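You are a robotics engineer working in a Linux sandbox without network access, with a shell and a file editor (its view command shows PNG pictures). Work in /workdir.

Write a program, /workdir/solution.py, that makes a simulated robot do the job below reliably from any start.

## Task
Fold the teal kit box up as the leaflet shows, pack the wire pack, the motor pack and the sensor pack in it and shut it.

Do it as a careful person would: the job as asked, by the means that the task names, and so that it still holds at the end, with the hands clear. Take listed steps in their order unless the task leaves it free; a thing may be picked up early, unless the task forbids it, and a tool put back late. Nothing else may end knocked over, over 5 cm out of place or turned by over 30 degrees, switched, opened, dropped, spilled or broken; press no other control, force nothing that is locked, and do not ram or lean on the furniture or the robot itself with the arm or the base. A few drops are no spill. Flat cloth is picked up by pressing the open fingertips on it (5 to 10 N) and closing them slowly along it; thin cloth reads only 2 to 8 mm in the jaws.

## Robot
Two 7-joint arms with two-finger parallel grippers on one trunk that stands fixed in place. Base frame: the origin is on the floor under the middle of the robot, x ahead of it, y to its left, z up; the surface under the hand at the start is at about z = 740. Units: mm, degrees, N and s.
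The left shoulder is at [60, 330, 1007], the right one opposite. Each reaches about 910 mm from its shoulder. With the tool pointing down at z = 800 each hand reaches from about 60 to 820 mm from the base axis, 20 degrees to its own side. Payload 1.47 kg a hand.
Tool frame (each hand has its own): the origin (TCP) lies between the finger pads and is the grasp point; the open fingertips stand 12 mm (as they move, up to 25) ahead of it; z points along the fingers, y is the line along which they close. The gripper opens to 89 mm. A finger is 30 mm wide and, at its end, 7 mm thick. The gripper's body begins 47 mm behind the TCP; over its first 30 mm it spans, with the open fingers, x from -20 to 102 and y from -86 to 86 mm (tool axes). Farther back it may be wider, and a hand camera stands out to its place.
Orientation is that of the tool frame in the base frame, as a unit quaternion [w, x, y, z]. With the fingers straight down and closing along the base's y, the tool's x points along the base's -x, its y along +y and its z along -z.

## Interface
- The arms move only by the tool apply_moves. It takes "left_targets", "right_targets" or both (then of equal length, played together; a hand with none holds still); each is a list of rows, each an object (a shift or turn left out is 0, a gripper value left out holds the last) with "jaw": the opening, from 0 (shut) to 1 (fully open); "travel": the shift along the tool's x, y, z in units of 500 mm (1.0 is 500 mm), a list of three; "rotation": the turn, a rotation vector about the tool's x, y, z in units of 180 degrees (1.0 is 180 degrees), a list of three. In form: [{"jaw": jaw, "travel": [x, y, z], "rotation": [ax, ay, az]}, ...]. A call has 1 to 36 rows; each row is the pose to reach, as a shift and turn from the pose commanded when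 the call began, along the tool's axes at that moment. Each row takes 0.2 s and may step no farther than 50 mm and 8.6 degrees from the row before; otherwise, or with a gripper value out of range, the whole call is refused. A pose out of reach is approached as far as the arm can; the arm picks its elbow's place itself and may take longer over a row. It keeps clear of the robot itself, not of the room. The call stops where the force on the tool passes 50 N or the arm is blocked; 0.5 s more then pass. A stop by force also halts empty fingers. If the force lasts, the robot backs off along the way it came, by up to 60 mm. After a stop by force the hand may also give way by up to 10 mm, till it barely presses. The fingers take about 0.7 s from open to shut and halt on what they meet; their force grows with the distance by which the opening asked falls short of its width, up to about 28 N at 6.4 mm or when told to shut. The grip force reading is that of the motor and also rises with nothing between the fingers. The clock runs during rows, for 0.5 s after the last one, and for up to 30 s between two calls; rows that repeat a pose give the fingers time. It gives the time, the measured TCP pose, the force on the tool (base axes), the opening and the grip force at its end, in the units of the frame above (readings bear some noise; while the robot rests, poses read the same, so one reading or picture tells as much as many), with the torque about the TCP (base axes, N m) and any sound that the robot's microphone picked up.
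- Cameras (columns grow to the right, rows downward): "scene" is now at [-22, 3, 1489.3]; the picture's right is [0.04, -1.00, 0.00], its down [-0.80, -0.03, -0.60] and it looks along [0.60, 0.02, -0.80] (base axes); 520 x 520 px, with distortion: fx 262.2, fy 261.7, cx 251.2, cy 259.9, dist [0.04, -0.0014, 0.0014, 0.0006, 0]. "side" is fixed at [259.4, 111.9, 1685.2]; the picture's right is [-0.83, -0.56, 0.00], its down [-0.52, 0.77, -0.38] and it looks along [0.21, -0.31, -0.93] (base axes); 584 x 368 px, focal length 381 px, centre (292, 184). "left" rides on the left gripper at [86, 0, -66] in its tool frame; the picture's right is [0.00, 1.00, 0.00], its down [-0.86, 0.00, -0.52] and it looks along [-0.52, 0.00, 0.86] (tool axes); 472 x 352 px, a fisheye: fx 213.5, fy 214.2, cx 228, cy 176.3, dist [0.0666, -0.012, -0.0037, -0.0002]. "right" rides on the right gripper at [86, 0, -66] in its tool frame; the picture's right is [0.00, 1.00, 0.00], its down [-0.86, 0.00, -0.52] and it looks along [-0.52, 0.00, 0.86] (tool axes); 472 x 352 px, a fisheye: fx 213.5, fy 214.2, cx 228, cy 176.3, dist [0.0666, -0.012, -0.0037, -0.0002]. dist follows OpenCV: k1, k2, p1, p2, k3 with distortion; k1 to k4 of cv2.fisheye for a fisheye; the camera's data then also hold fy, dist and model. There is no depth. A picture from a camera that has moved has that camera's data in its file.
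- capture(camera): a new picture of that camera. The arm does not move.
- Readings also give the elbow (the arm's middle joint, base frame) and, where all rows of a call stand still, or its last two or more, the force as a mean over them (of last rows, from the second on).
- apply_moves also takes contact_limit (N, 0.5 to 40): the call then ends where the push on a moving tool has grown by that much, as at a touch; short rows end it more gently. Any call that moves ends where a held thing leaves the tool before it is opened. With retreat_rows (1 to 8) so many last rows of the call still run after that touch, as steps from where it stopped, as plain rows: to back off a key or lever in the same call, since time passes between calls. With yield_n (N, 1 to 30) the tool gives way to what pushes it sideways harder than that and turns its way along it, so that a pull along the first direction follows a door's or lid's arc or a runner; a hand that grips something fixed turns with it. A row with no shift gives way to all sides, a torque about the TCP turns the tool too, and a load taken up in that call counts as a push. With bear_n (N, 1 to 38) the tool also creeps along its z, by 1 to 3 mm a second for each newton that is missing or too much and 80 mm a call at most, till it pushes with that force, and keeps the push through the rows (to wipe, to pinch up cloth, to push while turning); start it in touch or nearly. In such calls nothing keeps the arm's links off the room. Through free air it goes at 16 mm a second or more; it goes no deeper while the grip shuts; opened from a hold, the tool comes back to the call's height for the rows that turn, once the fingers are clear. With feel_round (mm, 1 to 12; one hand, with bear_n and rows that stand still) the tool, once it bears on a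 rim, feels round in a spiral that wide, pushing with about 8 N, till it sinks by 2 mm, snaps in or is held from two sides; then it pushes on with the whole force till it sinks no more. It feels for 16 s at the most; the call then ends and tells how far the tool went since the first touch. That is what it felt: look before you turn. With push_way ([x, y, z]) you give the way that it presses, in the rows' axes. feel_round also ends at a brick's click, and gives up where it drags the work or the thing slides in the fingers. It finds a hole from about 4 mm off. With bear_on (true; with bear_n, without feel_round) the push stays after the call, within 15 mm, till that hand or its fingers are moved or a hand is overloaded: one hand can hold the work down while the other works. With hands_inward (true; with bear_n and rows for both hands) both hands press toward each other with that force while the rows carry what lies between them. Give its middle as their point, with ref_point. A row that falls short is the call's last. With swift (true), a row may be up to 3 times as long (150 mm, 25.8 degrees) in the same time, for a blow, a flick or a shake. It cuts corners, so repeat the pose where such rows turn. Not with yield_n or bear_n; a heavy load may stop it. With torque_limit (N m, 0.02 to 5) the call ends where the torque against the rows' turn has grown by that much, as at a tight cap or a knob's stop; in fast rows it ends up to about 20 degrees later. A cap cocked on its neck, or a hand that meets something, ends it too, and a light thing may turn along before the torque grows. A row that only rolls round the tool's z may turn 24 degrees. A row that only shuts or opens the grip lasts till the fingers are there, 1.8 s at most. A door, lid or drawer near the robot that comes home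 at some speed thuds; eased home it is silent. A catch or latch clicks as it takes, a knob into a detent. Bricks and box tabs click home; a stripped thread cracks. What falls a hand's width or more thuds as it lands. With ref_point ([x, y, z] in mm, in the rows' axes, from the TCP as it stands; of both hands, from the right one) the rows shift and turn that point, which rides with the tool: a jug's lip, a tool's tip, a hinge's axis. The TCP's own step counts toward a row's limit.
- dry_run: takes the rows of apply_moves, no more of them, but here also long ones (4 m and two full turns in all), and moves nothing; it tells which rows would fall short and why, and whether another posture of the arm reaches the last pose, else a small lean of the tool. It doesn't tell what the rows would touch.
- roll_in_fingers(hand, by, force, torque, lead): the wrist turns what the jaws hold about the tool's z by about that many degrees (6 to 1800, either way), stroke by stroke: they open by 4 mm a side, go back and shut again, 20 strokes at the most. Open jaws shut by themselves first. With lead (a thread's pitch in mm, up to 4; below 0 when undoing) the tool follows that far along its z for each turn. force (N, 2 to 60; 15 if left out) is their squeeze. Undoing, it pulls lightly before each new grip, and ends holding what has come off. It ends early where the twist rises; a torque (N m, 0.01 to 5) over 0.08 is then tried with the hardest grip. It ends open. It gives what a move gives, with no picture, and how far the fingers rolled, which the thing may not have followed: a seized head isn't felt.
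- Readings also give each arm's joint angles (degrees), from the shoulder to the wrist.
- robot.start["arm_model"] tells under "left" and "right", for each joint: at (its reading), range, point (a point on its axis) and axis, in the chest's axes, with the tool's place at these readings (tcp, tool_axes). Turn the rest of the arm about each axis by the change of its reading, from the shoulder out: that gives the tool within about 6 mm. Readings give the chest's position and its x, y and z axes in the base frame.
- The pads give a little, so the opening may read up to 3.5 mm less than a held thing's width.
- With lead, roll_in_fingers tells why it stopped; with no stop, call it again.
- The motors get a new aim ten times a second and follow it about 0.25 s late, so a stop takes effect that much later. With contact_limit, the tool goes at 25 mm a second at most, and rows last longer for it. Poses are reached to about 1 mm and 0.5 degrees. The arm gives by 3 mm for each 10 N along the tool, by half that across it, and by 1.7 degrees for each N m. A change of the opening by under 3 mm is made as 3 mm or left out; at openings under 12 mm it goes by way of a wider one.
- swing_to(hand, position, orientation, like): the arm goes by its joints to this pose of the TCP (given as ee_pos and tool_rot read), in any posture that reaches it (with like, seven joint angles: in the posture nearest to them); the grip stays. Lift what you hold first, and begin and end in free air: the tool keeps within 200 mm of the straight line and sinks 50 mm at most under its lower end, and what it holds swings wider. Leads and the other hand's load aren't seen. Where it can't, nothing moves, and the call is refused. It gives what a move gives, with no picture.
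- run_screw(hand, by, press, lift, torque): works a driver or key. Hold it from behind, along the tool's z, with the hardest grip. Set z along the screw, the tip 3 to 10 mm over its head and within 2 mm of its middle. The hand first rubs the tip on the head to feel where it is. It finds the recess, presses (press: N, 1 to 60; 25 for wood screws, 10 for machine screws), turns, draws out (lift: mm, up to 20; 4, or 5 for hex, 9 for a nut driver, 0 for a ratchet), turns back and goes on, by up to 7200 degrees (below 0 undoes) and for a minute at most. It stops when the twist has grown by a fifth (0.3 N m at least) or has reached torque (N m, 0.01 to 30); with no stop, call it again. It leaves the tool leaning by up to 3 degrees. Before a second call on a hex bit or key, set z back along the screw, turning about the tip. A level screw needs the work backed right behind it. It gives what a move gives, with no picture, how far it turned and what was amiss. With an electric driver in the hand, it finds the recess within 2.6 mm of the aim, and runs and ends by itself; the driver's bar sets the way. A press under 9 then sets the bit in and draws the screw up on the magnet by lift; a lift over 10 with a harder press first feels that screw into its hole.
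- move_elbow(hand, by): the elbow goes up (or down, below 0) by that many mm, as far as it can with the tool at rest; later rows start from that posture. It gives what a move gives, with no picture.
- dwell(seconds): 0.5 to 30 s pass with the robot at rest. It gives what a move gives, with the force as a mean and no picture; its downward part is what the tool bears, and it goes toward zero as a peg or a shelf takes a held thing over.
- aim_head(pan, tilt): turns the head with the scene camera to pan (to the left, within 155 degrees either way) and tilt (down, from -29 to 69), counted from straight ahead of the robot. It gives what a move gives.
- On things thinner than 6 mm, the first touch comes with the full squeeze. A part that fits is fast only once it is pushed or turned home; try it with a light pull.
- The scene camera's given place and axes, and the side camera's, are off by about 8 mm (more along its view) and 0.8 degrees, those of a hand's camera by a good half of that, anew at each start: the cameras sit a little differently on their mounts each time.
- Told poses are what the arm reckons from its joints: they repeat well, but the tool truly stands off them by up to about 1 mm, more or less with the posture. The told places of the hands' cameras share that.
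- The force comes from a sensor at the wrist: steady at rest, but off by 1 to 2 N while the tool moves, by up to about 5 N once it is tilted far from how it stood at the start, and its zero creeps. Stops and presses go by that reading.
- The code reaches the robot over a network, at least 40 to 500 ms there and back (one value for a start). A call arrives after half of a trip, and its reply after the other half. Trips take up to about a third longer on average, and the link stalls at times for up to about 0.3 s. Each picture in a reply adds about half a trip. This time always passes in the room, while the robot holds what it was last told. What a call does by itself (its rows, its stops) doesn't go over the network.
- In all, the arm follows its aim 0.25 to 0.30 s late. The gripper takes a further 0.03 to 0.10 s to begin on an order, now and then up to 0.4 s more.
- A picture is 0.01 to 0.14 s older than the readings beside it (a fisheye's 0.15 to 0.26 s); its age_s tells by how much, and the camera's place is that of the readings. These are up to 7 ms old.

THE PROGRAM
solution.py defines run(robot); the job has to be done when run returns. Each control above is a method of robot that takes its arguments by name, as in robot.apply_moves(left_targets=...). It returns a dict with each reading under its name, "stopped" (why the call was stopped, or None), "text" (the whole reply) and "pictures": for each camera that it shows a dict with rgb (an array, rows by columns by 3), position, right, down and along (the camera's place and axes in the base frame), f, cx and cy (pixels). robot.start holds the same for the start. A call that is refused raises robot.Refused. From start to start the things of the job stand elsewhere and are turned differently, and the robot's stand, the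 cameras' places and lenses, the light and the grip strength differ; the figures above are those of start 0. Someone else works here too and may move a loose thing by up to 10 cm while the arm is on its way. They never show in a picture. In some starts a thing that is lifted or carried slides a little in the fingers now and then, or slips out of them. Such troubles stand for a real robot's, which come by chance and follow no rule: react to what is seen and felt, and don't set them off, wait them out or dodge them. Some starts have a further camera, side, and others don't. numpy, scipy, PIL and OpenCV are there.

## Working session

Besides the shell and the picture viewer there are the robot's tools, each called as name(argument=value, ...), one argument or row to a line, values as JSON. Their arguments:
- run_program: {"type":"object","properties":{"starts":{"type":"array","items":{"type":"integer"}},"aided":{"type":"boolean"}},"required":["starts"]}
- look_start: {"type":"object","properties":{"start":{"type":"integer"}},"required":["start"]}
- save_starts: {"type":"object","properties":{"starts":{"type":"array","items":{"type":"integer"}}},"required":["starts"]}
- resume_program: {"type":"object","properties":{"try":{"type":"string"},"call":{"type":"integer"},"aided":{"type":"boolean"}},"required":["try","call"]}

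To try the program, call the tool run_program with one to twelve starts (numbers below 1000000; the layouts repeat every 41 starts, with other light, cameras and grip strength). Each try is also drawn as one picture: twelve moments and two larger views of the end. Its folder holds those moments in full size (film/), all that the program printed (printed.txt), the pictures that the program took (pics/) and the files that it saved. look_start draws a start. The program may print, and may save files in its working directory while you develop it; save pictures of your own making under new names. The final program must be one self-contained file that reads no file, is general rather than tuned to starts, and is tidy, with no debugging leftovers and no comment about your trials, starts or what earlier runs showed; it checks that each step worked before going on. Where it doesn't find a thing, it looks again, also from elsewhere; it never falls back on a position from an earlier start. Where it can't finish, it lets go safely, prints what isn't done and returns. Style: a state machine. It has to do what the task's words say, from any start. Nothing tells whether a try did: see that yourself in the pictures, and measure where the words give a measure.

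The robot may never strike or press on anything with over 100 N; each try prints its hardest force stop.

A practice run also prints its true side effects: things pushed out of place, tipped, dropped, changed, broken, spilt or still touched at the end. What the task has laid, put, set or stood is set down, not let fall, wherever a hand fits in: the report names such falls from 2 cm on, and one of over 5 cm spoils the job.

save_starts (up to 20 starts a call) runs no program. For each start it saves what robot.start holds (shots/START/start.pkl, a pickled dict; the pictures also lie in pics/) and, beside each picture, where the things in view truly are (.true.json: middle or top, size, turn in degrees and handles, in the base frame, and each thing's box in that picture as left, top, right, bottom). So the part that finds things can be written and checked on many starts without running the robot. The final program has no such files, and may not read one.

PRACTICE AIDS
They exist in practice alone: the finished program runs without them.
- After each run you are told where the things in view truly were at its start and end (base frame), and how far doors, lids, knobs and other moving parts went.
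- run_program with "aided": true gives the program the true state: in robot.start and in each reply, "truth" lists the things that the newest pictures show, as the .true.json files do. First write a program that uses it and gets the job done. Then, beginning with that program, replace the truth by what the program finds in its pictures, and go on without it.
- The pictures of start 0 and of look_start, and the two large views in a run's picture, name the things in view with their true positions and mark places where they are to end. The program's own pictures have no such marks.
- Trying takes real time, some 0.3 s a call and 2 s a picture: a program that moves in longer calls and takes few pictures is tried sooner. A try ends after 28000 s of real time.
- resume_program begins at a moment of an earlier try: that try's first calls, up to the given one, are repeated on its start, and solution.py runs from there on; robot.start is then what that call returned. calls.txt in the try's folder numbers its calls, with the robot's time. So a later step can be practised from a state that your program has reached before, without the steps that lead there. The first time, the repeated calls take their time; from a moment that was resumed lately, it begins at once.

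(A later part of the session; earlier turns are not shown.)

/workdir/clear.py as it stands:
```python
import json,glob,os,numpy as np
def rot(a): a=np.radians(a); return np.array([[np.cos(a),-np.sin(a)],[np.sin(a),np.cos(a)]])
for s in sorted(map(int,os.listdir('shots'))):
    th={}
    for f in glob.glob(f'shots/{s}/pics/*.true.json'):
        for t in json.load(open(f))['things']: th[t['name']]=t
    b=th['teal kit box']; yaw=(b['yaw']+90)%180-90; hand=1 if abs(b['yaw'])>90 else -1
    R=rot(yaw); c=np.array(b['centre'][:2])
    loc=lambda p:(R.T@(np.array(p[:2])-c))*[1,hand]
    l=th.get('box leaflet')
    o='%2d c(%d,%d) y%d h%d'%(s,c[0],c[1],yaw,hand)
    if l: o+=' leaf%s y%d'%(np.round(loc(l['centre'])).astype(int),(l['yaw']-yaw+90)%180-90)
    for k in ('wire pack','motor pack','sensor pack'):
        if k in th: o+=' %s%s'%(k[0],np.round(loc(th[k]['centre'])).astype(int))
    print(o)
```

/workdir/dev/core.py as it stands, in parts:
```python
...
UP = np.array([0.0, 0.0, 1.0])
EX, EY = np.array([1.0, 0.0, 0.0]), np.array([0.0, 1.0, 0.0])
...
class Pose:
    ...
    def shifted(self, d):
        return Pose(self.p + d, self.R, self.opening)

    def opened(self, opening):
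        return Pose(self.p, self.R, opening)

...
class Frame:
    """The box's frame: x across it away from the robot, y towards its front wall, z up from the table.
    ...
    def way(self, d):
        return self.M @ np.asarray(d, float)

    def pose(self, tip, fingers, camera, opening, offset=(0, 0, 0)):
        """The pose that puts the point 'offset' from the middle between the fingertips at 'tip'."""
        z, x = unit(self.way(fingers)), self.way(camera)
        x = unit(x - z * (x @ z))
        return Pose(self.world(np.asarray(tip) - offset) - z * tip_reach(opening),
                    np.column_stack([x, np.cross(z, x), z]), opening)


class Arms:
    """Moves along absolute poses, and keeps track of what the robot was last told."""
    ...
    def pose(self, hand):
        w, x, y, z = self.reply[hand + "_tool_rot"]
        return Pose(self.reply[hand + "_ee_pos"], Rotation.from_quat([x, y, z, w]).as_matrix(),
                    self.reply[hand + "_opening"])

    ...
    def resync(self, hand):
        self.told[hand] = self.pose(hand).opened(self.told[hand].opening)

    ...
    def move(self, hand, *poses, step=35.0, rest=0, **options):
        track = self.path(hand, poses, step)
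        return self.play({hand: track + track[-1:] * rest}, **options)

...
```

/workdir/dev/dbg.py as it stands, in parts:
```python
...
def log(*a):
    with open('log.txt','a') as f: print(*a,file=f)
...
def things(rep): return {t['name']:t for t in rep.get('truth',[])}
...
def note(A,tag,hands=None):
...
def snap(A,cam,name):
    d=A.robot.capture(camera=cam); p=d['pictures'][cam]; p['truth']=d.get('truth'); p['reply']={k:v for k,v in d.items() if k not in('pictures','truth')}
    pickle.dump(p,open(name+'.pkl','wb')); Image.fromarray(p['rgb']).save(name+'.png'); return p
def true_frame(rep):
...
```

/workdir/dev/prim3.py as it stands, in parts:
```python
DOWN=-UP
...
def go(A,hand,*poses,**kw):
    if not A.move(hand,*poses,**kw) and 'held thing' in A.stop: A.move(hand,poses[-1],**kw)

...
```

```bash
cd /workdir; ls; ls dev; cat dev/core.py
```

```text
L
__pycache__
clear.py
dev
pics
runs
shots
solution.py
start0
summ.py
v
core.py
dbg.py
e1.py
e10.py
e11.py
e12.py
e2.py
e3.py
e4.py
e5.py
e6.py
e7.py
e8.py
e9.py
g1.py
lib0.py
mont.py
prim0.py
prim1.py
prim2.py
prim3.py
vis.py
import numpy as np
import cv2
from scipy.spatial.transform import Rotation

UP = np.array([0.0, 0.0, 1.0])
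EX, EY = np.array([1.0, 0.0, 0.0]), np.array([0.0, 1.0, 0.0])
OPEN = 88.8


def vec(*v):
    return np.array(v, float)


def unit(v):
    return np.asarray(v, float) / np.linalg.norm(v)


def sind(a):
    return np.sin(np.radians(a))


def cosd(a):
    return np.cos(np.radians(a))


def turn(axis, degrees):
    return Rotation.from_rotvec(unit(axis) * np.radians(degrees)).as_matrix()


def tip_reach(opening):
    """How far the fingertips stand ahead of the TCP; the fingers swing on 55 mm links."""
    return np.sqrt(55.0 ** 2 - (35.5 - (OPEN - opening) / 2) ** 2) - 30.0


class Pose:
    def __init__(self, p, R, opening):
        self.p, self.R, self.opening = np.asarray(p, float), R, opening

    def shifted(self, d):
        return Pose(self.p + d, self.R, self.opening)

    def opened(self, opening):
        return Pose(self.p, self.R, opening)

    def towards(self, other, step, angle=7.0):
        """Evenly spaced poses from here (left out) to the other."""
        rv = Rotation.from_matrix(self.R.T @ other.R).as_rotvec()
        n = int(max(1, np.ceil(np.linalg.norm(other.p - self.p) / step - 1e-6),
                    np.ceil(np.degrees(np.linalg.norm(rv)) / angle)))
        return [Pose(self.p + (other.p - self.p) * t, self.R @ Rotation.from_rotvec(rv * t).as_matrix(),
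                     self.opening + (other.opening - self.opening) * t) for t in np.arange(1, n + 1) / n]


class Frame:
    """The box's frame: x across it away from the robot, y towards its front wall, z up from the table.

    It is left-handed where the lid lies on the robot's left, which mirrors every move."""

    def __init__(self, x, y, z, yaw, hand=1):
        self.o, self.yaw, self.hand = vec(x, y, z), yaw, hand
        self.M = turn(UP, yaw) @ np.diag([1.0, hand, 1.0])

    def world(self, p):
        return self.o + np.asarray(p, float) @ self.M.T

    def local(self, p):
        return (np.asarray(p, float) - self.o) @ self.M

    def way(self, d):
        return self.M @ np.asarray(d, float)

    def pose(self, tip, fingers, camera, opening, offset=(0, 0, 0)):
        """The pose that puts the point 'offset' from the middle between the fingertips at 'tip'."""
        z, x = unit(self.way(fingers)), self.way(camera)
        x = unit(x - z * (x @ z))
        return Pose(self.world(np.asarray(tip) - offset) - z * tip_reach(opening),
                    np.column_stack([x, np.cross(z, x), z]), opening)


class Arms:
    """Moves along absolute poses, and keeps track of what the robot was last told."""

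    def __init__(self, robot):
        self.robot, self.reply = robot, robot.start
        self.told = {h: self.pose(h) for h in ("left", "right")}

    def pose(self, hand):
        w, x, y, z = self.reply[hand + "_tool_rot"]
        return Pose(self.reply[hand + "_ee_pos"], Rotation.from_quat([x, y, z, w]).as_matrix(),
                    self.reply[hand + "_opening"])

    def force(self, hand):
        return np.array(self.reply[hand + "_wrist_force"], float)

    def give(self, hand, push):
        """How far to aim past a contact for the springy arm to push on it with that force."""
        out = unit(self.told[hand].p * [1, 1, 0] - vec(60, 330 if hand == "left" else -330, 0))
        return push * [0.56, 0.56, 0.44] + 0.18 * (out * push[2] + UP * (out @ push))

    def resync(self, hand):
        self.told[hand] = self.pose(hand).opened(self.told[hand].opening)

    def rows(self, hand, poses):
        start = self.told[hand]
        return [{"travel": (start.R.T @ (q.p - start.p) / 500).tolist(),
                 "rotation": (Rotation.from_matrix(start.R.T @ q.R).as_rotvec() / np.pi).tolist(),
                 "jaw": float(np.clip(q.opening / OPEN, 0, 1))} for q in poses]

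    def path(self, hand, poses, step=35.0):
        out, last = [], self.told[hand]
        for q in poses:
            out += last.towards(q, step)
            last = q
        return out

    def play(self, tracks, **options):
        """Runs the hands' tracks together; tells whether they ran to their end."""
        n = max(len(t) for t in tracks.values())
        tracks = {h: t + t[-1:] * (n - len(t)) for h, t in tracks.items()}
        calls = -(-n // 24) if n > 36 or self.turns_far(tracks) else 1
        for part in np.array_split(np.arange(n), calls):
            rows = {h + "_targets": self.rows(h, [t[i] for i in part]) for h, t in tracks.items()}
            self.reply = self.robot.apply_moves(**rows, **options)
            for h, t in tracks.items():
                self.told[h] = t[part[-1]]
            note(self, 'call')
            if self.reply["stopped"]:
                self.stop = self.reply["stopped"]
                idle = {h: q for h, q in self.told.items() if h not in tracks}
                for h in self.told:
                    self.resync(h)
                for h, q in idle.items():
                    if "held thing" in self.stop and np.linalg.norm(q.p - self.told[h].p) > 3:
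                        self.move(h, q, step=4)
                return False
        return True

    def turns_far(self, tracks):
        return any(np.trace(self.told[h].R.T @ q.R) < -0.95 for h, t in tracks.items() for q in t)

    def move(self, hand, *poses, step=35.0, rest=0, **options):
        track = self.path(hand, poses, step)
        return self.play({hand: track + track[-1:] * rest}, **options)

    def wait(self, seconds):
        while seconds > 0:
            self.reply = self.robot.dwell(seconds=max(0.5, min(30, seconds)))
            seconds -= 30

    def swing(self, hand, pose):
        """Goes by the joints to a pose, into the plain posture with the elbow over the arm's plane."""
        side = 1 if hand == "left" else -1
        first = -side * np.degrees(np.arctan2(pose.p[1] - 330 * side, pose.p[0] - 60))
        last = (first + side * np.degrees(np.arctan2(pose.R[1, 0], pose.R[0, 0])) + 180) % 360 - 180
        x, y, z, w = Rotation.from_matrix(pose.R).as_quat()
        self.reply = self.robot.swing_to(hand=hand, position=pose.p.tolist(), orientation=[w, x, y, z],
                                         like=[first, -15, 0, 130, 0, 65, last])
        self.resync(hand)
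```

```bash
cd /workdir; cat dev/dbg.py; cat dev/prim3.py; cat dev/e12.py; cat dev/e11.py; cat L
```

```text
import pickle, json
from PIL import Image
DBG={'B':None}
def log(*a):
    with open('log.txt','a') as f: print(*a,file=f)
def fv(v): return '('+' '.join('%.1f'%x for x in v)+')'
SHORT={'inner wall':'IW','wall top':'WT','front wall':'FW','back wall':'BW','lid':'LID','lid flap':'FLAP','left lid wing':'LW','right lid wing':'RW','left side':'LS','right side':'RS','left front ear':'LFE','right front ear':'RFE','left back ear':'LBE','right back ear':'RBE'}
def things(rep): return {t['name']:t for t in rep.get('truth',[])}
def angles(rep):
    o=[]; T=things(rep)
    if 'teal kit box' in T:
        t=T['teal kit box']; o.append('box%s y%d%s'%(fv(t['centre']).replace('.0',''),(t['yaw']+90)%180-90,' TILT%s'%t['tilt'] if t['tilt'] else ''))
    for n,s in SHORT.items():
        t=T.get('teal kit box '+n)
        if t and abs(t['now'])>=1: o.append('%s=%.0f'%(s,t['now']))
    return ' '.join(o)
def note(A,tag,hands=None):
    r=A.reply; B=DBG['B']
    extra=[l[:160] for l in r['text'].split('\n') if any(w in l for w in ('sound','hear','reach','stopped','click','thud','robot itself','slid'))]
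    if tag=='call':
        if extra: log('   !',*extra)
        return
    s=''
    for h in hands or ('left','right'):
        q=A.pose(h); tip=q.p+q.R[:,2]*tip_reach(min(q.opening,OPEN))
        s+=' %s%s F%s o%.0f'%(h[0].upper(),fv(B.local(tip)),fv(A.force(h)@B.M),q.opening)
    log('%.0fs'%r['time'],tag,'|'+s,'|',angles(r))
def snap(A,cam,name):
    d=A.robot.capture(camera=cam); p=d['pictures'][cam]; p['truth']=d.get('truth'); p['reply']={k:v for k,v in d.items() if k not in('pictures','truth')}
    pickle.dump(p,open(name+'.pkl','wb')); Image.fromarray(p['rgb']).save(name+'.png'); return p
def true_frame(rep):
    T=things(rep); b=T['teal kit box']; yaw=(b['yaw']+90)%180-90; hand=1 if abs(b['yaw'])>90 else -1
    P=[(0,0)];Q=[b['centre'][:2]]
    for n,p in (('front wall',(0,71.5)),('back wall',(0,-71.5)),('left side',(86.5*hand,0)),('right side',(-86.5*hand,0))):
        t=T.get('teal kit box '+n)
        if t: P.append((p[0],p[1]*hand)); Q.append(t['pivot'][:2])
    P=np.array(P,float);Q=np.array(Q,float)
    if len(P)>=3:
        a=P-P.mean(0);c=Q-Q.mean(0); y2=np.degrees(np.arctan2((a[:,0]*c[:,1]-a[:,1]*c[:,0]).sum(),(a*c).sum()))
        yaw=np.clip(y2,yaw-0.5,yaw+0.5)
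    o=Q.mean(0)-turn(UP,yaw)[:2,:2]@P.mean(0)
    DBG['B']=Frame(o[0],o[1],740,yaw,hand); return DBG['B']

DOWN=-UP
def leaning(toward, angle):
    return DOWN*cosd(angle)-np.asarray(toward)*sind(angle)
def ang(A,name):
    t=things(A.reply).get('teal kit box '+name); return None if t is None else t['now']
class Abort(Exception): pass
def need(ok,why):
    if not ok: log('ABORT',why); raise Abort(why)

class Crease:
    def __init__(self,B,at,out,camera,length):
        self.B,self.at,self.out,self.camera,self.length=B,vec(*at),out,camera,length
    def pad(self,r,z,opening,tilt):
        """Outer finger's pad corner at r, z."""
        across=self.out*cosd(tilt)-UP*sind(tilt)
        return self.B.pose(self.at+self.out*r+UP*z,leaning(self.out,tilt),self.camera,opening,across*opening/2)
    def tip(self,r,z,tilt):
        """Shut tip's leading corner at r, z."""
        return self.pad(r+7*cosd(tilt),z-7*sind(tilt),0,tilt)
    def face(self,a,rho):
        return rho*cosd(a)+1.5*sind(a),1.5+rho*sind(a)-1.5*cosd(a)
    def shove(self,a,tilt,depth=12):
        if a>=90-tilt: return self.tip(*self.face(a,self.length-depth),tilt)
        r,z=self.face(a,self.length); h=min(depth,z-6)
        return self.tip(r-h*sind(tilt),z-h*cosd(tilt),tilt)

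def go(A,hand,*poses,**kw):
    if not A.move(hand,*poses,**kw) and 'held thing' in A.stop: A.move(hand,poses[-1],**kw)

def hold(A,hand,q,force=38,high=80):
    A.move(hand,q.shifted(UP*high),q.shifted(UP*10),step=40)
    A.move(hand,q.shifted(UP*4),step=4); f0=A.force(hand); A.resync(hand)
    t=q.shifted(A.give(hand,DOWN*force*0.8))
    for i in range(4):
        A.move(hand,t,step=4,rest=1)
        f=A.force(hand)-f0
        if f[2]>force-5 and np.hypot(f[0],f[1])<4: break
        t=t.shifted(A.give(hand,0.9*(f-UP*force)))
    note(A,'hold%d'%i,[hand])

def release(A,hand,high=80):
    q=A.pose(hand).opened(A.told[hand].opening)
    go(A,hand,q.shifted(UP*3),step=6)
    go(A,hand,q.shifted(UP*high))

def lift(A,hand,C,push=12,top=72,high=80,wait=0,opening=45,tilt=6):
    L=C.length; B=C.B; out=B.way(C.out)
    P=lambda r,z: C.pad(r,z,opening,tilt)
    A.move(hand,P(L+5,high),P(L+5,10),step=40)
    A.move(hand,P(L+5,3.3+7*sind(tilt))); f0=A.force(hand); A.resync(hand)
    z=7*sind(tilt)-0.5
    for i in range(4):
        A.move(hand,P(L+5,z),step=4); fz=(A.force(hand)-f0)[2]
        if fz>0.6: break
        z-=1
    z+=max(0,fz-1)/2.4
    more=0
    def at(a):
        u=out*cosd(a)+UP*sind(a); v=UP*cosd(a)-out*sind(a)
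        r,h=C.face(a,L-more)
        return C.pad(r-z*sind(a),h+z*cosd(a),opening,tilt).shifted(A.give(hand,-u*push+v*np.interp(a,[0,12],[1,3.3])))
    A.move(hand,P(L-1.5,z),step=3)
    for i in range(6):
        A.move(hand,at(0),step=3,rest=1)
        n=(A.force(hand)-f0)@out
        if n>push-2: break
        more+=min(3,(push-n)*0.56)
    for a0,a1 in ((0,20),(20,40),(40,60),(60,80)):
        if a0<top: A.move(hand,*[at(a) for a in np.linspace(a0,min(a1,top),6)[1:]])
    note(A,'lift',[hand])
    ok=np.linalg.norm(A.force(hand)-f0)>3
    A.wait(wait)
    back=0.5*top
    A.move(hand,*[at(a) for a in np.linspace(top,back,4)[1:]])
    r,h=C.face(back,L)
    go(A,hand,P(L+14,h+4),step=12); note(A,'set',[hand])
    return ok

def shove(A,hand,C,start,end,wait=0,tilt=20,tilt0=12,depth=12):
    L=C.length; B=C.B
    T=lambda a: np.interp(a,[start,110],[tilt0,tilt])
    S=lambda a: C.shove(a,T(a),np.interp(a,[100,135],[12,depth]))
    first=S(start).shifted(B.way(C.out)*8)
    A.move(hand,first.shifted(B.way(C.out)*4),first,rest=2); A.resync(hand)
    A.move(hand,*[S(a) for a in np.linspace(start,end,12)],step=12,rest=4); note(A,'over',[hand])
    aim=S(end)
    for i in range(4):
        miss=S(end).p-A.pose(hand).p
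        if miss@B.way(-C.out*sind(end)+UP*cosd(end))<1.5: break
        aim=aim.shifted(miss*0.8); A.move(hand,aim,step=4,rest=4); note(A,'more',[hand])
    if wait: A.wait(wait); note(A,'held',[hand])
    back=0.57*end-18
    go(A,hand,*[S(a) for a in np.linspace(end,back,7)[1:]],S(back).shifted(UP*60),step=20); note(A,'rel',[hand])

def ear(A,hand,sx,sy,end=152,wait=2):
    B=true_frame(A.reply)
    hinge=vec(87*sx,68*sy,0)
    flip=1 if sx<0 else -1
    def at(a,z=36,opening=7):
        t=vec(-sx*sind(a),sy*cosd(a),0)
        return B.pose(hinge+t*42+UP*z,DOWN,t*flip,opening)
    A.move(hand,at(0,100,40),step=40); A.resync(hand)
    A.move(hand,at(0,36,40).shifted(B.way(EX*sx*4)),at(0),step=20,rest=2)
    for rng in ((20,40),(55,70,85,100),(115,130,145,end)):
        A.move(hand,*[at(a) for a in rng],step=15)
    note(A,'ear',[hand])
    A.wait(wait)
    go(A,hand,at(130),at(110),at(85),at(78,36,20),at(78,100,20),step=20); note(A,'ear done',[hand])

def sides(A):
    for s,e in zip((-1,1),DBG['ends']):
        B=true_frame(A.reply)
        hold(A,'left',B.pose((-62*s,0,3),DOWN,EY,0))
        C=Crease(true_frame(A.reply),(86.5*s,0,0),EX*s,-EY,50.5)
        need(lift(A,'right',C),'lift')
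        shove(A,'right',C,26,e,10,depth=7)
        A.move('right',B.pose((0,-160,110),DOWN,-EY,0))
        release(A,'left')

def ears(A):
    B=true_frame(A.reply)
    hold(A,'left',B.pose((45,128,3),DOWN,EX,75),force=25,high=90)
    ear(A,'right',-1,-1); ear(A,'right',1,-1)
    release(A,'left',110)
    B=true_frame(A.reply)
    hold(A,'right',B.pose((0,-190,3),DOWN,EX,75),force=25,high=100)
    ear(A,'left',-1,1); ear(A,'left',1,1)
    release(A,'right',100)

def front(A):
    B=true_frame(A.reply)
    A.move('left',B.pose((0,170,130),DOWN,EX,45))
    hold(A,'right',B.pose((0,-40,3+7*sind(20)),leaning(-EY,20),EX,0),force=36,high=100)
    C=Crease(true_frame(A.reply),(0,124.5,0),EY,EX,54)
    need(lift(A,'left',C,push=DBG['push'],top=80,wait=2),'inner')
    C=Crease(true_frame(A.reply),(0,124.5,2),EY,EX,52)
    shove(A,'left',C,24,158,6,tilt=0,tilt0=0)

def pinch(A):
    B=true_frame(A.reply)
    C=Crease(B,(0,71.5,0),EY,EX,107)
    A.move('left',C.pad(75,90,85,20))
    need(lift(A,'left',Crease(B,(0,71.5,0),EY,EX,59),push=9,top=55,opening=85,tilt=20),'front')
    A.move('left',C.pad(62,10,85,35),rest=1); A.resync('left')
    for rng in ((18,28,38),(48,58,68),(76,82),(88,94)):
        A.move('left',*[C.pad(*C.face(a,42),85,35) for a in rng],step=8); note(A,'raise',['left'])
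    snap(A,'left','e')
    def V(a,fw,rho):
        ro,zo=C.face(fw,rho); r0,z0=51*cosd(fw)-7,1.5+51*sind(fw)
        r,z=r0+32*cosd(a)+1.5*sind(a),z0+32*sind(a)-1.5*cosd(a)
        return C.pad(ro,zo,np.hypot(ro-r,z-zo),np.degrees(np.arctan2(z-zo,ro-r)))
    for rng in (((165,94,42),(178,93,41)),((188,92,38),(198,92,35)),((208,91,31),(218,90,27)),((228,90,23),(240,90,19))):
        A.move('left',*[V(*a) for a in rng],step=8); note(A,'pinch',['left'])
    A.move('left',C.pad(1.5,20.5,18,10),C.pad(0,21,10,8),C.pad(-3.5,22,0,5),rest=3); note(A,'squeezed',['left'])
    for z in (18,14,10):
        A.move('left',C.pad(-3.5,z,0,0),step=3,rest=1); note(A,'down',['left'])
    snap(A,'left','f')
    A.move('left',C.pad(21.5,19,50,0),rest=2); note(A,'opened',['left'])
    go(A,'left',C.pad(21.5,110,50,0)); note(A,'done',['left'])
    release(A,'right',100)
    snap(A,'left','g')
def run(robot):
    A=Arms(robot); B=true_frame(A.reply)
    A.told['right']=A.told['right'].opened(0)
    q=B.pose((0,-40,3+7*sind(20)),leaning(-EY,20),EX,0)
    A.move('right',q.shifted(A.give('right',DOWN*33)),step=4,rest=1)
    C=Crease(B,(0,71.5,0),EY,EX,107)
    W=lambda t,o,d=31: C.pad(1.5-d*sind(t),53-d*cosd(t),o,t)
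    note(A,'start')
    A.move('left',W(-4,34,27),W(-13,31,29),step=5); note(A,'tilted',['left'])
    A.move('left',W(-13,26),rest=1); note(A,'touch',['left'])
    for k in range(2):
        for t,o in ((-11,23),(-9,20),(-7,17),(-5,14),(-3,11)):
            A.move('left',W(t,o).opened(0),rest=1); note(A,'roll%d'%t,['left'])
        if A.reply['left_opening']<12.5: break
        A.move('left',W(-13,27),rest=1); note(A,'again',['left'])
    A.move('left',W(-8,14).opened(0),rest=1); note(A,'back',['left'])
    snap(A,'left','f')
    A.move('left',C.pad(21.5,22,50,0),rest=2); note(A,'opened',['left'])
    go(A,'left',C.pad(21.5,110,50,0)); note(A,'done',['left'])
    release(A,'right',100)
    snap(A,'left','g')
def run(robot):
    A=Arms(robot); B=true_frame(A.reply)
    DBG['ends']=(148,148); DBG['push']=17 if B.yaw>0 else 10
    A.swing('left',B.pose((0,200,250),DOWN,EY,0))
    A.swing('right',B.pose((-60,-160,200),DOWN,-EY,OPEN))
    try:
        sides(A); ears(A); front(A); pinch(A)
    except Abort: pass
#!/bin/bash
n=$(ls /workdir/runs | tail -1 | cut -c1-3); for d in /workdir/runs/${n}_*; do echo $d; tail -${1:-100} $d/log.txt | sed -E '/ [IW][WT]=/{s/ LBE=[0-9]+//; s/ RBE=[0-9]+//}; s/; the commanded pose.*//; /held thing left/d'; done
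```

resume_program(
  try="runs/026_start39",
  call=145,
  aided=true,
)

```text
start 39: the program ran to its end; ended at 318 s after 21 calls; force stops 1, the hardest at 53 N; side effects: none; picture: runs/027_start39/film.png
truly, at the start (base frame, mm): teal kit box middle [399.0, -75.0, 741.0], turned 175.0 degrees; wire pack middle [346.0, 294.0, 749.0], turned -11.0 degrees; teal kit box inside top [399.0, -77.0, 743.0], turned 175.0 degrees; motor pack middle [376.0, 188.0, 751.0], turned 136.0 degrees; sensor pack middle [465.0, 246.0, 749.0], turned -94.0 degrees; ceiling light key middle [789.0, 150.0, 1100.0], slid to -0.0 (shut 0.0, open 2.0); teal kit box back wall middle [391.0, -172.0, 741.0], turned to -0.0 degrees (shut 90.0, open 0.0); teal kit box left back ear middle [503.0, -181.0, 741.0], turned to 0.0 degrees (shut 90.0, open 0.0); teal kit box left side middle [511.0, -85.0, 741.0], turned to -0.0 degrees (shut 90.0, open 0.0); box leaflet middle [684.0, -129.0, 873.0], turned -92.0 degrees; teal kit box lid middle [383.0, -264.0, 741.0], turned to -0.0 degrees (shut 90.0, open 0.0); teal kit box left lid wing middle [484.0, -276.0, 741.0], turned to 0.0 degrees (shut 90.0, open 0.0); door lever middle [822.0, 561.0, 1021.0], turned to -0.0 degrees (shut 0.0, open 40.0); teal kit box front wall middle [407.0, 22.0, 741.0], turned to -0.0 degrees (shut 90.0, open 0.0); teal kit box left front ear middle [519.0, 12.0, 741.0], turned to -0.0 degrees (shut 90.0, open 0.0); teal kit box right back ear middle [279.0, -162.0, 741.0], turned to 0.0 degrees (shut 90.0, open 0.0)
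truly, at the end (base frame, mm): teal kit box middle [401.0, -80.0, 741.0], turned 175.0 degrees; wire pack middle [346.0, 294.0, 749.0], turned -11.0 degrees; teal kit box inside top [401.0, -82.0, 743.0], turned 175.0 degrees; motor pack middle [376.0, 188.0, 751.0], turned 136.0 degrees; sensor pack middle [465.0, 246.0, 749.0], turned -94.0 degrees; teal kit box wall top middle [407.0, -12.0, 793.0], turned to 82.5 degrees (shut 90.0, open 0.0); teal kit box inner wall middle [407.0, -15.0, 768.0], turned to 96.6 degrees (shut 90.0, open 0.0); teal kit box front wall middle [408.0, -8.0, 767.0], turned to 89.5 degrees (shut 90.0, open 0.0); teal kit box right back ear middle [336.0, -146.0, 767.0], turned to 81.9 degrees (shut 90.0, open 0.0); teal kit box left back ear middle [453.0, -157.0, 767.0], turned to 82.8 degrees (shut 90.0, open 0.0); teal kit box right front ear middle [350.0, -6.0, 767.0], turned to 89.6 degrees (shut 90.0, open 0.0); teal kit box left front ear middle [465.0, -17.0, 767.0], turned to 89.6 degrees (shut 90.0, open 0.0); teal kit box back wall middle [392.0, -177.0, 742.0], turned to 0.0 degrees (shut 90.0, open 0.0); teal kit box right side middle [314.0, -72.0, 767.0], turned to 89.3 degrees (shut 90.0, open 0.0); teal kit box left side middle [487.0, -88.0, 767.0], turned to 89.2 degrees (shut 90.0, open 0.0); teal kit box lid middle [384.0, -268.0, 742.0], turned to -0.0 degrees (shut 90.0, open 0.0)
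truly, parts that move: ceiling light key slides from 0 (shut) to 2 (open) mm: -0 at the start, -0 to -0 on the way, -0 at the end; teal kit box back wall turns from 90 (shut) to 0 (open) degrees: -0 at the start, -0.5 to 1 on the way, 0 at the end; teal kit box left back ear turns from 90 (shut) to 0 (open) degrees: 0 at the start, -24.3 to 145.9 on the way, 82.8 at the end; teal kit box left side turns from 90 (shut) to 0 (open) degrees: -0 at the start, -0 to 144.9 on the way, 89.2 at the end; teal kit box lid turns from 90 (shut) to 0 (open) degrees: -0 at the start, -0.1 to 0.1 on the way, -0 at the end; teal kit box left lid wing turns from 90 (shut) to 0 (open) degrees: 0 at the start, 0 to 0.1 on the way, 0.1 at the end; door lever turns from 0 (shut) to 40 (open) degrees: -0 at the start, -0 to -0 on the way, -0 at the end; teal kit box front wall turns from 90 (shut) to 0 (open) degrees: -0 at the start, -0.1 to 90.6 on the way, 89.5 at the end
```

```bash
cd /workdir; ./L; ls runs/027_start39
```

```text
/workdir/runs/027_start39
   ! stopped in row 3 (right hand): the force on the tool passed its limit at 53 N (the readings are from after the stop)
294s start | L(-0.4 60.3 28.3) F(1.4 0.1 1.5) o26 R(-2.0 -40.7 4.2) F(-2.5 -1.3 5.3) o0 | box(400 -80 741) y-5 IW=42 WT=98 FW=90 LS=90 RS=90 LFE=90 RFE=90
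297s tilted | L(1.8 63.7 23.0) F(-0.6 0.7 3.3) o31 | box(400 -79 741) y-5 IW=55 WT=98 FW=90 LS=90 RS=90 LFE=90 RFE=90
298s touch | L(1.8 64.7 22.5) F(-1.0 -1.2 4.9) o29 | box(400 -79 741) y-5 IW=58 WT=98 FW=90 LS=90 RS=90 LFE=90 RFE=90
299s roll-11 | L(1.8 64.5 23.4) F(1.2 -2.2 4.2) o26 | box(401 -79 741) y-5 IW=61 WT=96 FW=90 LS=90 RS=90 LFE=90 RFE=90
300s roll-9 | L(1.8 64.7 23.8) F(-1.2 -1.8 4.7) o25 | box(401 -79 741) y-5 IW=61 WT=96 FW=90 LS=90 RS=90 LFE=90 RFE=90
302s roll-7 | L(2.1 64.6 24.4) F(-0.1 -2.6 4.0) o23 | box(401 -79 741) y-5 IW=63 WT=95 FW=90 LS=90 RS=90 LFE=90 RFE=90
303s roll-5 | L(1.6 65.3 24.5) F(1.1 -2.8 4.1) o20 | box(401 -78 741) y-5 IW=70 WT=90 FW=90 LS=90 RS=90 LFE=90 RFE=90
304s roll-3 | L(1.7 66.0 24.9) F(-0.1 -1.6 5.2) o19 | box(401 -78 741) y-5 IW=75 WT=87 FW=90 LS=89 RS=89 LFE=90 RFE=90
306s again | L(0.8 67.3 19.9) F(-1.4 2.2 0.9) o29 | box(401 -79 741) y-6 IW=68 WT=93 FW=89 LS=90 RS=90 LFE=90 RFE=90
306s roll-11 | L(1.2 67.0 22.1) F(-2.4 3.8 5.5) o21 | box(401 -79 742) y-6 IW=91 WT=76 FW=91 LS=89 RS=89 LFE=92 RFE=92
308s roll-9 | L(1.1 68.9 22.3) F(-0.8 5.4 5.0) o13 | box(401 -81 742) y-6 IW=110 WT=70 FW=90 LS=89 RS=89 LFE=90 RFE=90
309s roll-7 | L(1.0 68.2 22.7) F(0.8 2.2 3.0) o12 | box(401 -81 742) y-6 IW=110 WT=70 FW=90 LS=89 RS=89 LFE=90 RFE=90
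310s roll-5 | L(1.0 67.9 22.7) F(0.2 -0.1 2.4) o11 | box(401 -81 742) y-6 TILT1 IW=110 WT=70 FW=90 LS=89 RS=89 LFE=90 RFE=90
311s roll-3 | L(0.7 67.8 22.0) F(0.8 -1.6 0.8) o10 | box(401 -80 742) y-5 IW=110 WT=70 FW=90 LS=89 RS=89 LFE=90 RFE=90
312s back | L(0.4 69.2 23.2) F(-0.4 -0.8 3.7) o12 | box(401 -80 743) y-5 TILT1 IW=105 WT=75 FW=90 BW=1 LS=89 RS=89 LFE=90 RFE=90
   ! heard: click, click
314s opened | L(0.5 67.8 22.0) F(0.5 -0.2 0.0) o50 | box(401 -80 741) y-5 IW=97 WT=82 FW=90 LS=89 RS=89 LFE=90 RFE=90
315s done | L(-0.0 67.5 109.7) F(0.2 0.1 0.0) o50 | box(401 -80 741) y-5 IW=97 WT=82 FW=90 LS=89 RS=89 LFE=90 RFE=90
calls.txt
f.pkl
f.png
film
film.png
g.pkl
g.png
log.txt
pics
printed.txt
solution.py
```

```bash
cd /workdir; tail -5 runs/027_start39/calls.txt; python -c "
import pickle
p=pickle.load(open('runs/027_start39/g.pkl','rb'))
for t in p['truth'][:6]: print(t)
"; python clear.py | head -50
```

```text
162 314.1 s apply_moves
163 315.4 s apply_moves
164 316.3 s apply_moves
165 317.7 s apply_moves
166 317.8 s capture
{'name': 'teal kit box', 'centre': [401.0, -80.0, 741.0], 'size': [173.0, 143.0, 3.0], 'yaw': 175.0, 'tilt': 0, 'foot_top_z': [740.0, 743.0]}
{'name': 'wire pack', 'centre': [346.0, 294.0, 749.0], 'size': [84.0, 36.0, 18.0], 'yaw': -11.0, 'tilt': 0, 'foot_top_z': [740.0, 758.0]}
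{'name': 'teal kit box inside', 'top': [401.0, -82.0, 743.0], 'size': [146.0, 106.0], 'yaw': 175.0}
{'name': 'motor pack', 'centre': [376.0, 188.0, 751.0], 'size': [56.0, 40.0, 22.0], 'yaw': 136.0, 'tilt': 0, 'foot_top_z': [740.0, 762.0]}
{'name': 'sensor pack', 'centre': [465.0, 246.0, 749.0], 'size': [62.0, 42.0, 18.0], 'yaw': -94.0, 'tilt': 0, 'foot_top_z': [740.0, 758.0]}
{'name': 'teal kit box wall top', 'centre': [407.0, -12.0, 793.0], 'moves': 'turns', 'axis': [1.0, -0.09, 0.0], 'pivot': [408.0, -8.0, 792.0], 'now': 82.5, 'shut_open': [90.0, 0.0]}
 0 c(406,-171) y-2 h1 w[ 68 240] m[184 283] s[218 183]
 1 c(639,-108) y14 h1 w[-223  227] m[-176  148] s[-49 286]
 2 c(331,-97) y17 h1 leaf[ 250 -237] y74 w[ 12 263] m[272  62] s[157 232]
 3 c(396,-147) y-5 h1 w[171 212] m[ 15 258] s[-127  213]
 4 c(429,-30) y6 h1 leaf[ 246 -126] y83 w[-35 268] m[126 269] s[225 267]
 5 c(353,-122) y-6 h1 leaf[292 -54] y-83 w[-94 316] m[ -8 316] s[187 311]
 6 c(336,-186) y-6 h1 leaf[308 -27] y-86 w[ 42 266] m[-109  272] s[178 304]
 7 c(366,-111) y-14 h1 leaf[291 -74] y-81 w[ 26 314] m[144 255] s[ -2 211]
 8 c(383,-97) y-13 h1 leaf[256   3] y-77 w[-142  300] m[ 73 322] s[-33 283]
 9 c(404,-177) y-2 h1 w[ 13 276] m[135 228] s[ 87 355]
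10 c(416,-11) y6 h1 w[ 19 280] m[174 273] s[174 161]
11 c(380,-181) y1 h1 leaf[250 -62] y86 w[-22 279] m[ 57 259] s[213 323]
12 c(394,-109) y-30 h1 leaf[315  50] y-60 w[-69 259] m[-164  202] s[112 278]
13 c(350,-269) y-6 h1 leaf[290   2] y-87 w[-106  238] m[183 295] s[ -6 336]
14 c(476,-121) y-22 h1 leaf[271  11] y-72 w[117 246] m[-18 243] s[-141  165]
15 c(426,-102) y-6 h1 leaf[262 -17] y-81 w[-142  318] m[-43 249] s[229 275]
16 c(344,-105) y23 h1 w[151 263] m[ 53 259] s[263  77]
17 c(409,-102) y-29 h1 leaf[299  40] y-64 w[-123  266] m[ 43 252] s[ 15 328]
18 c(406,-130) y-17 h1 leaf[288  25] y-70 w[ 38 387] m[-41 248] s[ 89 298]
19 c(378,-149) y2 h1 leaf[ 246 -241] y84 w[  2 252] m[-112  240] s[146 237]
20 c(487,-168) y10 h1 leaf[243 -89] y81 w[-81 289] m[230 321] s[119 234]
21 c(377,-262) y23 h1 leaf[ 257 -201] y67 w[ 90 318] m[177 216] s[345 162]
22 c(400,-81) y3 h1 leaf[ 278 -112] y87 w[-77 217] m[-60 292] s[ 78 285]
23 c(457,-245) y2 h1 w[204 320] m[-46 302] s[ 48 264]
24 c(358,-147) y-2 h1 leaf[274 -37] y88 w[-101  275] m[200 240] s[  6 266]
25 c(394,-64) y-15 h1 leaf[314 -31] y-75 w[-94 259] m[ 90 252] s[  7 318]
26 c(341,-135) y-2 h1 leaf[ 302 -115] y-88 w[165 268] m[ 84 247] s[-17 290]
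27 c(493,-189) y11 h-1 w[ 147 -351] m[  13 -411] s[ 311 -322]
28 c(416,-70) y-19 h1 leaf[261  78] y-74 w[104 325] m[-105  238] s[  7 309]
29 c(434,-161) y27 h1 w[156 182] m[227 103] s[218 275]
30 c(334,-138) y-8 h1 leaf[322 -37] y-82 w[-135  353] m[-113  224] s[-21 385]
31 c(480,-242) y1 h1 w[-85 286] m[ 50 252] s[204 243]
32 c(363,-243) y-11 h1 leaf[339 -82] y-84 w[-50 341] m[ 39 271] s[145 257]
33 c(441,-145) y-28 h1 w[ 36 450] m[-182  302] s[-116  393]
34 c(411,-163) y1 h1 w[ -5 254] m[105 227] s[185 143]
35 c(421,-70) y-13 h1 w[-129  265] m[ 98 256] s[194 330]
36 c(394,-201) y-15 h1 w[-148  238] m[-19 265] s[ 75 310]
37 c(426,-181) y8 h1 leaf[ 298 -110] y82 w[-27 271] m[115 336] s[213 345]
38 c(434,-128) y8 h1 w[119 236] m[259 253] s[-37 284]
39 c(399,-75) y-5 h1 leaf[289 -29] y-87 w[-85 363] m[-46 260] s[ 38 326]
40 c(418,-69) y9 h1 w[-11 314] m[130 257] s[256 126]
```

View /workdir/runs/027_start39/g.png

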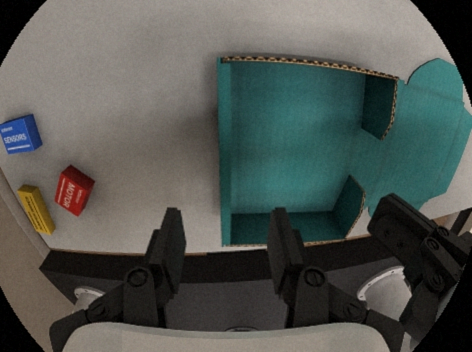

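```bash
cd /workdir/dev; cat > prim4.py <<'EOF'

def heading(v): return np.degrees(np.arctan2(v[1],v[0]))
def wrap(a): return (a+180)%360-180
def pack(A,name,x,lengthwise):
    B=true_frame(A.reply); t=things(A.reply)[name]
    size=t['size']; P=Frame(t['centre'][0],t['centre'][1],740,t['yaw'])
    width=size[0] if lengthwise else size[1]
    cam=EY if lengthwise else EX
    now=heading(A.told['left'].R[:,0])
    if abs(wrap(heading(P.way(cam))))>100: cam=-cam
    z=4
    q=P.pose((0,0,z),DOWN,cam,width)
    A.move('left',q.opened(width+24).shifted(UP*110),q.opened(width+24).shifted(UP*30),step=45); A.resync('left')
    A.move('left',q.opened(width+24),step=12)
    A.move('left',q.opened(width-10),rest=3); note(A,'grip',['left'])
    A.move('left',q.opened(width-10).shifted(UP*90),step=30); note(A,'lifted',['left'])
    q=B.pose((x,0,z+3),DOWN,EX if lengthwise else EY,width)
    A.move('left',q.opened(width-10).shifted(UP*90),q.opened(width-10).shifted(UP*6),step=30)
    A.move('left',q.opened(width-10).shifted(UP*-3),step=3,contact_limit=4); note(A,'down',['left'])
    q=A.pose('left')
    go(A,'left',q.opened(width+8),rest=2)
    go(A,'left',q.opened(width+8).shifted(UP*100)); note(A,'packed',['left'])
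def drag(A,x,y,yaw):
    B=true_frame(A.reply)
    N=Frame(x,y,740,yaw,B.hand)
    at=lambda F,z,o: F.pose((0,68,z),DOWN,EX,8).opened(o)
    A.move('left',at(B,110,30),at(B,28,30),step=30)
    A.move('left',at(B,28,0),rest=3); note(A,'grip',['left'])
    A.move('left',at(N,28,0),step=15); note(A,'dragged',['left'])
    go(A,'left',at(N,28,30),rest=2); go(A,'left',at(N,110,30))
    true_frame(A.reply); note(A,'moved',['left'])
EOF
cat > e13.py <<'EOF'
def run(robot):
    A=Arms(robot); B=true_frame(A.reply)
    A.move('right',B.pose((0,-200,170),DOWN,EX,0))
    pack(A,'wire pack',-44,False)
    pack(A,'motor pack',2,True)
    pack(A,'sensor pack',50,True)
    drag(A,420,130,-2)
    snap(A,'scene','s')
    log(A.reply['truth'])
EOF
cat core.py dbg.py prim3.py prim4.py e13.py > ../solution.py
```

```text
(no output)
```

resume_program(
  try="runs/027_start39",
  call=166,
  aided=true,
)

```text
start 39: the program ran to its end; ended at 375 s after 31 calls; force stops 1, the hardest at 53 N; side effects: none; picture: runs/028_start39/film.png
truly, at the start (base frame, mm): teal kit box middle [399.0, -75.0, 741.0], turned 175.0 degrees; wire pack middle [346.0, 294.0, 749.0], turned -11.0 degrees; teal kit box inside top [399.0, -77.0, 743.0], turned 175.0 degrees; motor pack middle [376.0, 188.0, 751.0], turned 136.0 degrees; sensor pack middle [465.0, 246.0, 749.0], turned -94.0 degrees; ceiling light key middle [789.0, 150.0, 1100.0], slid to -0.0 (shut 0.0, open 2.0); teal kit box back wall middle [391.0, -172.0, 741.0], turned to -0.0 degrees (shut 90.0, open 0.0); teal kit box left back ear middle [503.0, -181.0, 741.0], turned to 0.0 degrees (shut 90.0, open 0.0); teal kit box left side middle [511.0, -85.0, 741.0], turned to -0.0 degrees (shut 90.0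, open 0.0); box leaflet middle [684.0, -129.0, 873.0], turned -92.0 degrees; teal kit box lid middle [383.0, -264.0, 741.0], turned to -0.0 degrees (shut 90.0, open 0.0); teal kit box left lid wing middle [484.0, -276.0, 741.0], turned to 0.0 degrees (shut 90.0, open 0.0); door lever middle [822.0, 561.0, 1021.0], turned to -0.0 degrees (shut 0.0, open 40.0); teal kit box front wall middle [407.0, 22.0, 741.0], turned to -0.0 degrees (shut 90.0, open 0.0); teal kit box left front ear middle [519.0, 12.0, 741.0], turned to -0.0 degrees (shut 90.0, open 0.0); teal kit box right back ear middle [279.0, -162.0, 741.0], turned to 0.0 degrees (shut 90.0, open 0.0)
truly, at the end (base frame, mm): teal kit box middle [420.0, 130.0, 741.0], turned 178.0 degrees; wire pack middle [378.0, 130.0, 752.0], turned 87.0 degrees; teal kit box inside top [420.0, 128.0, 743.0], turned 178.0 degrees; motor pack middle [424.0, 129.0, 754.0], turned 88.0 degrees; sensor pack middle [470.0, 127.0, 752.0], turned -93.0 degrees; teal kit box wall top middle [423.0, 198.0, 793.0], turned to 83.5 degrees (shut 90.0, open 0.0); teal kit box inner wall middle [423.0, 195.0, 768.0], turned to 95.7 degrees (shut 90.0, open 0.0); teal kit box front wall middle [423.0, 202.0, 767.0], turned to 89.5 degrees (shut 90.0, open 0.0); teal kit box right front ear middle [365.0, 201.0, 767.0], turned to 89.6 degrees (shut 90.0, open 0.0); teal kit box right side middle [334.0, 133.0, 767.0], turned to 89.2 degrees (shut 90.0, open 0.0); teal kit box left side middle [507.0, 127.0, 767.0], turned to 89.2 degrees (shut 90.0, open 0.0); teal kit box right back ear middle [359.0, 60.0, 767.0], turned to 81.9 degrees (shut 90.0, open 0.0); teal kit box left back ear middle [476.0, 56.0, 767.0], turned to 82.8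 degrees (shut 90.0, open 0.0); teal kit box back wall middle [417.0, 33.0, 742.0], turned to 0.0 degrees (shut 90.0, open 0.0); teal kit box lid flap middle [410.0, -147.0, 742.0], turned to 0.1 degrees (shut 90.0, open 0.0); teal kit box lid middle [413.0, -59.0, 742.0], turned to -0.0 degrees (shut 90.0, open 0.0)
truly, parts that move: ceiling light key slides from 0 (shut) to 2 (open) mm: -0 at the start, -0 to -0 on the way, -0 at the end; teal kit box back wall turns from 90 (shut) to 0 (open) degrees: -0 at the start, -0 to 1 on the way, 0 at the end; teal kit box left back ear turns from 90 (shut) to 0 (open) degrees: 0 at the start, 0 to 82.9 on the way, 82.8 at the end; teal kit box left side turns from 90 (shut) to 0 (open) degrees: -0 at the start, -0 to 90.4 on the way, 89.2 at the end; teal kit box lid turns from 90 (shut) to 0 (open) degrees: -0 at the start, -0.1 to -0 on the way, -0 at the end; teal kit box left lid wing turns from 90 (shut) to 0 (open) degrees: 0 at the start, 0 to 0.1 on the way, 0.1 at the end; door lever turns from 0 (shut) to 40 (open) degrees: -0 at the start, -0 to -0 on the way, -0 at the end; teal kit box front wall turns from 90 (shut) to 0 (open) degrees: -0 at the start, -0 to 90.6 on the way, 89.5 at the end
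```

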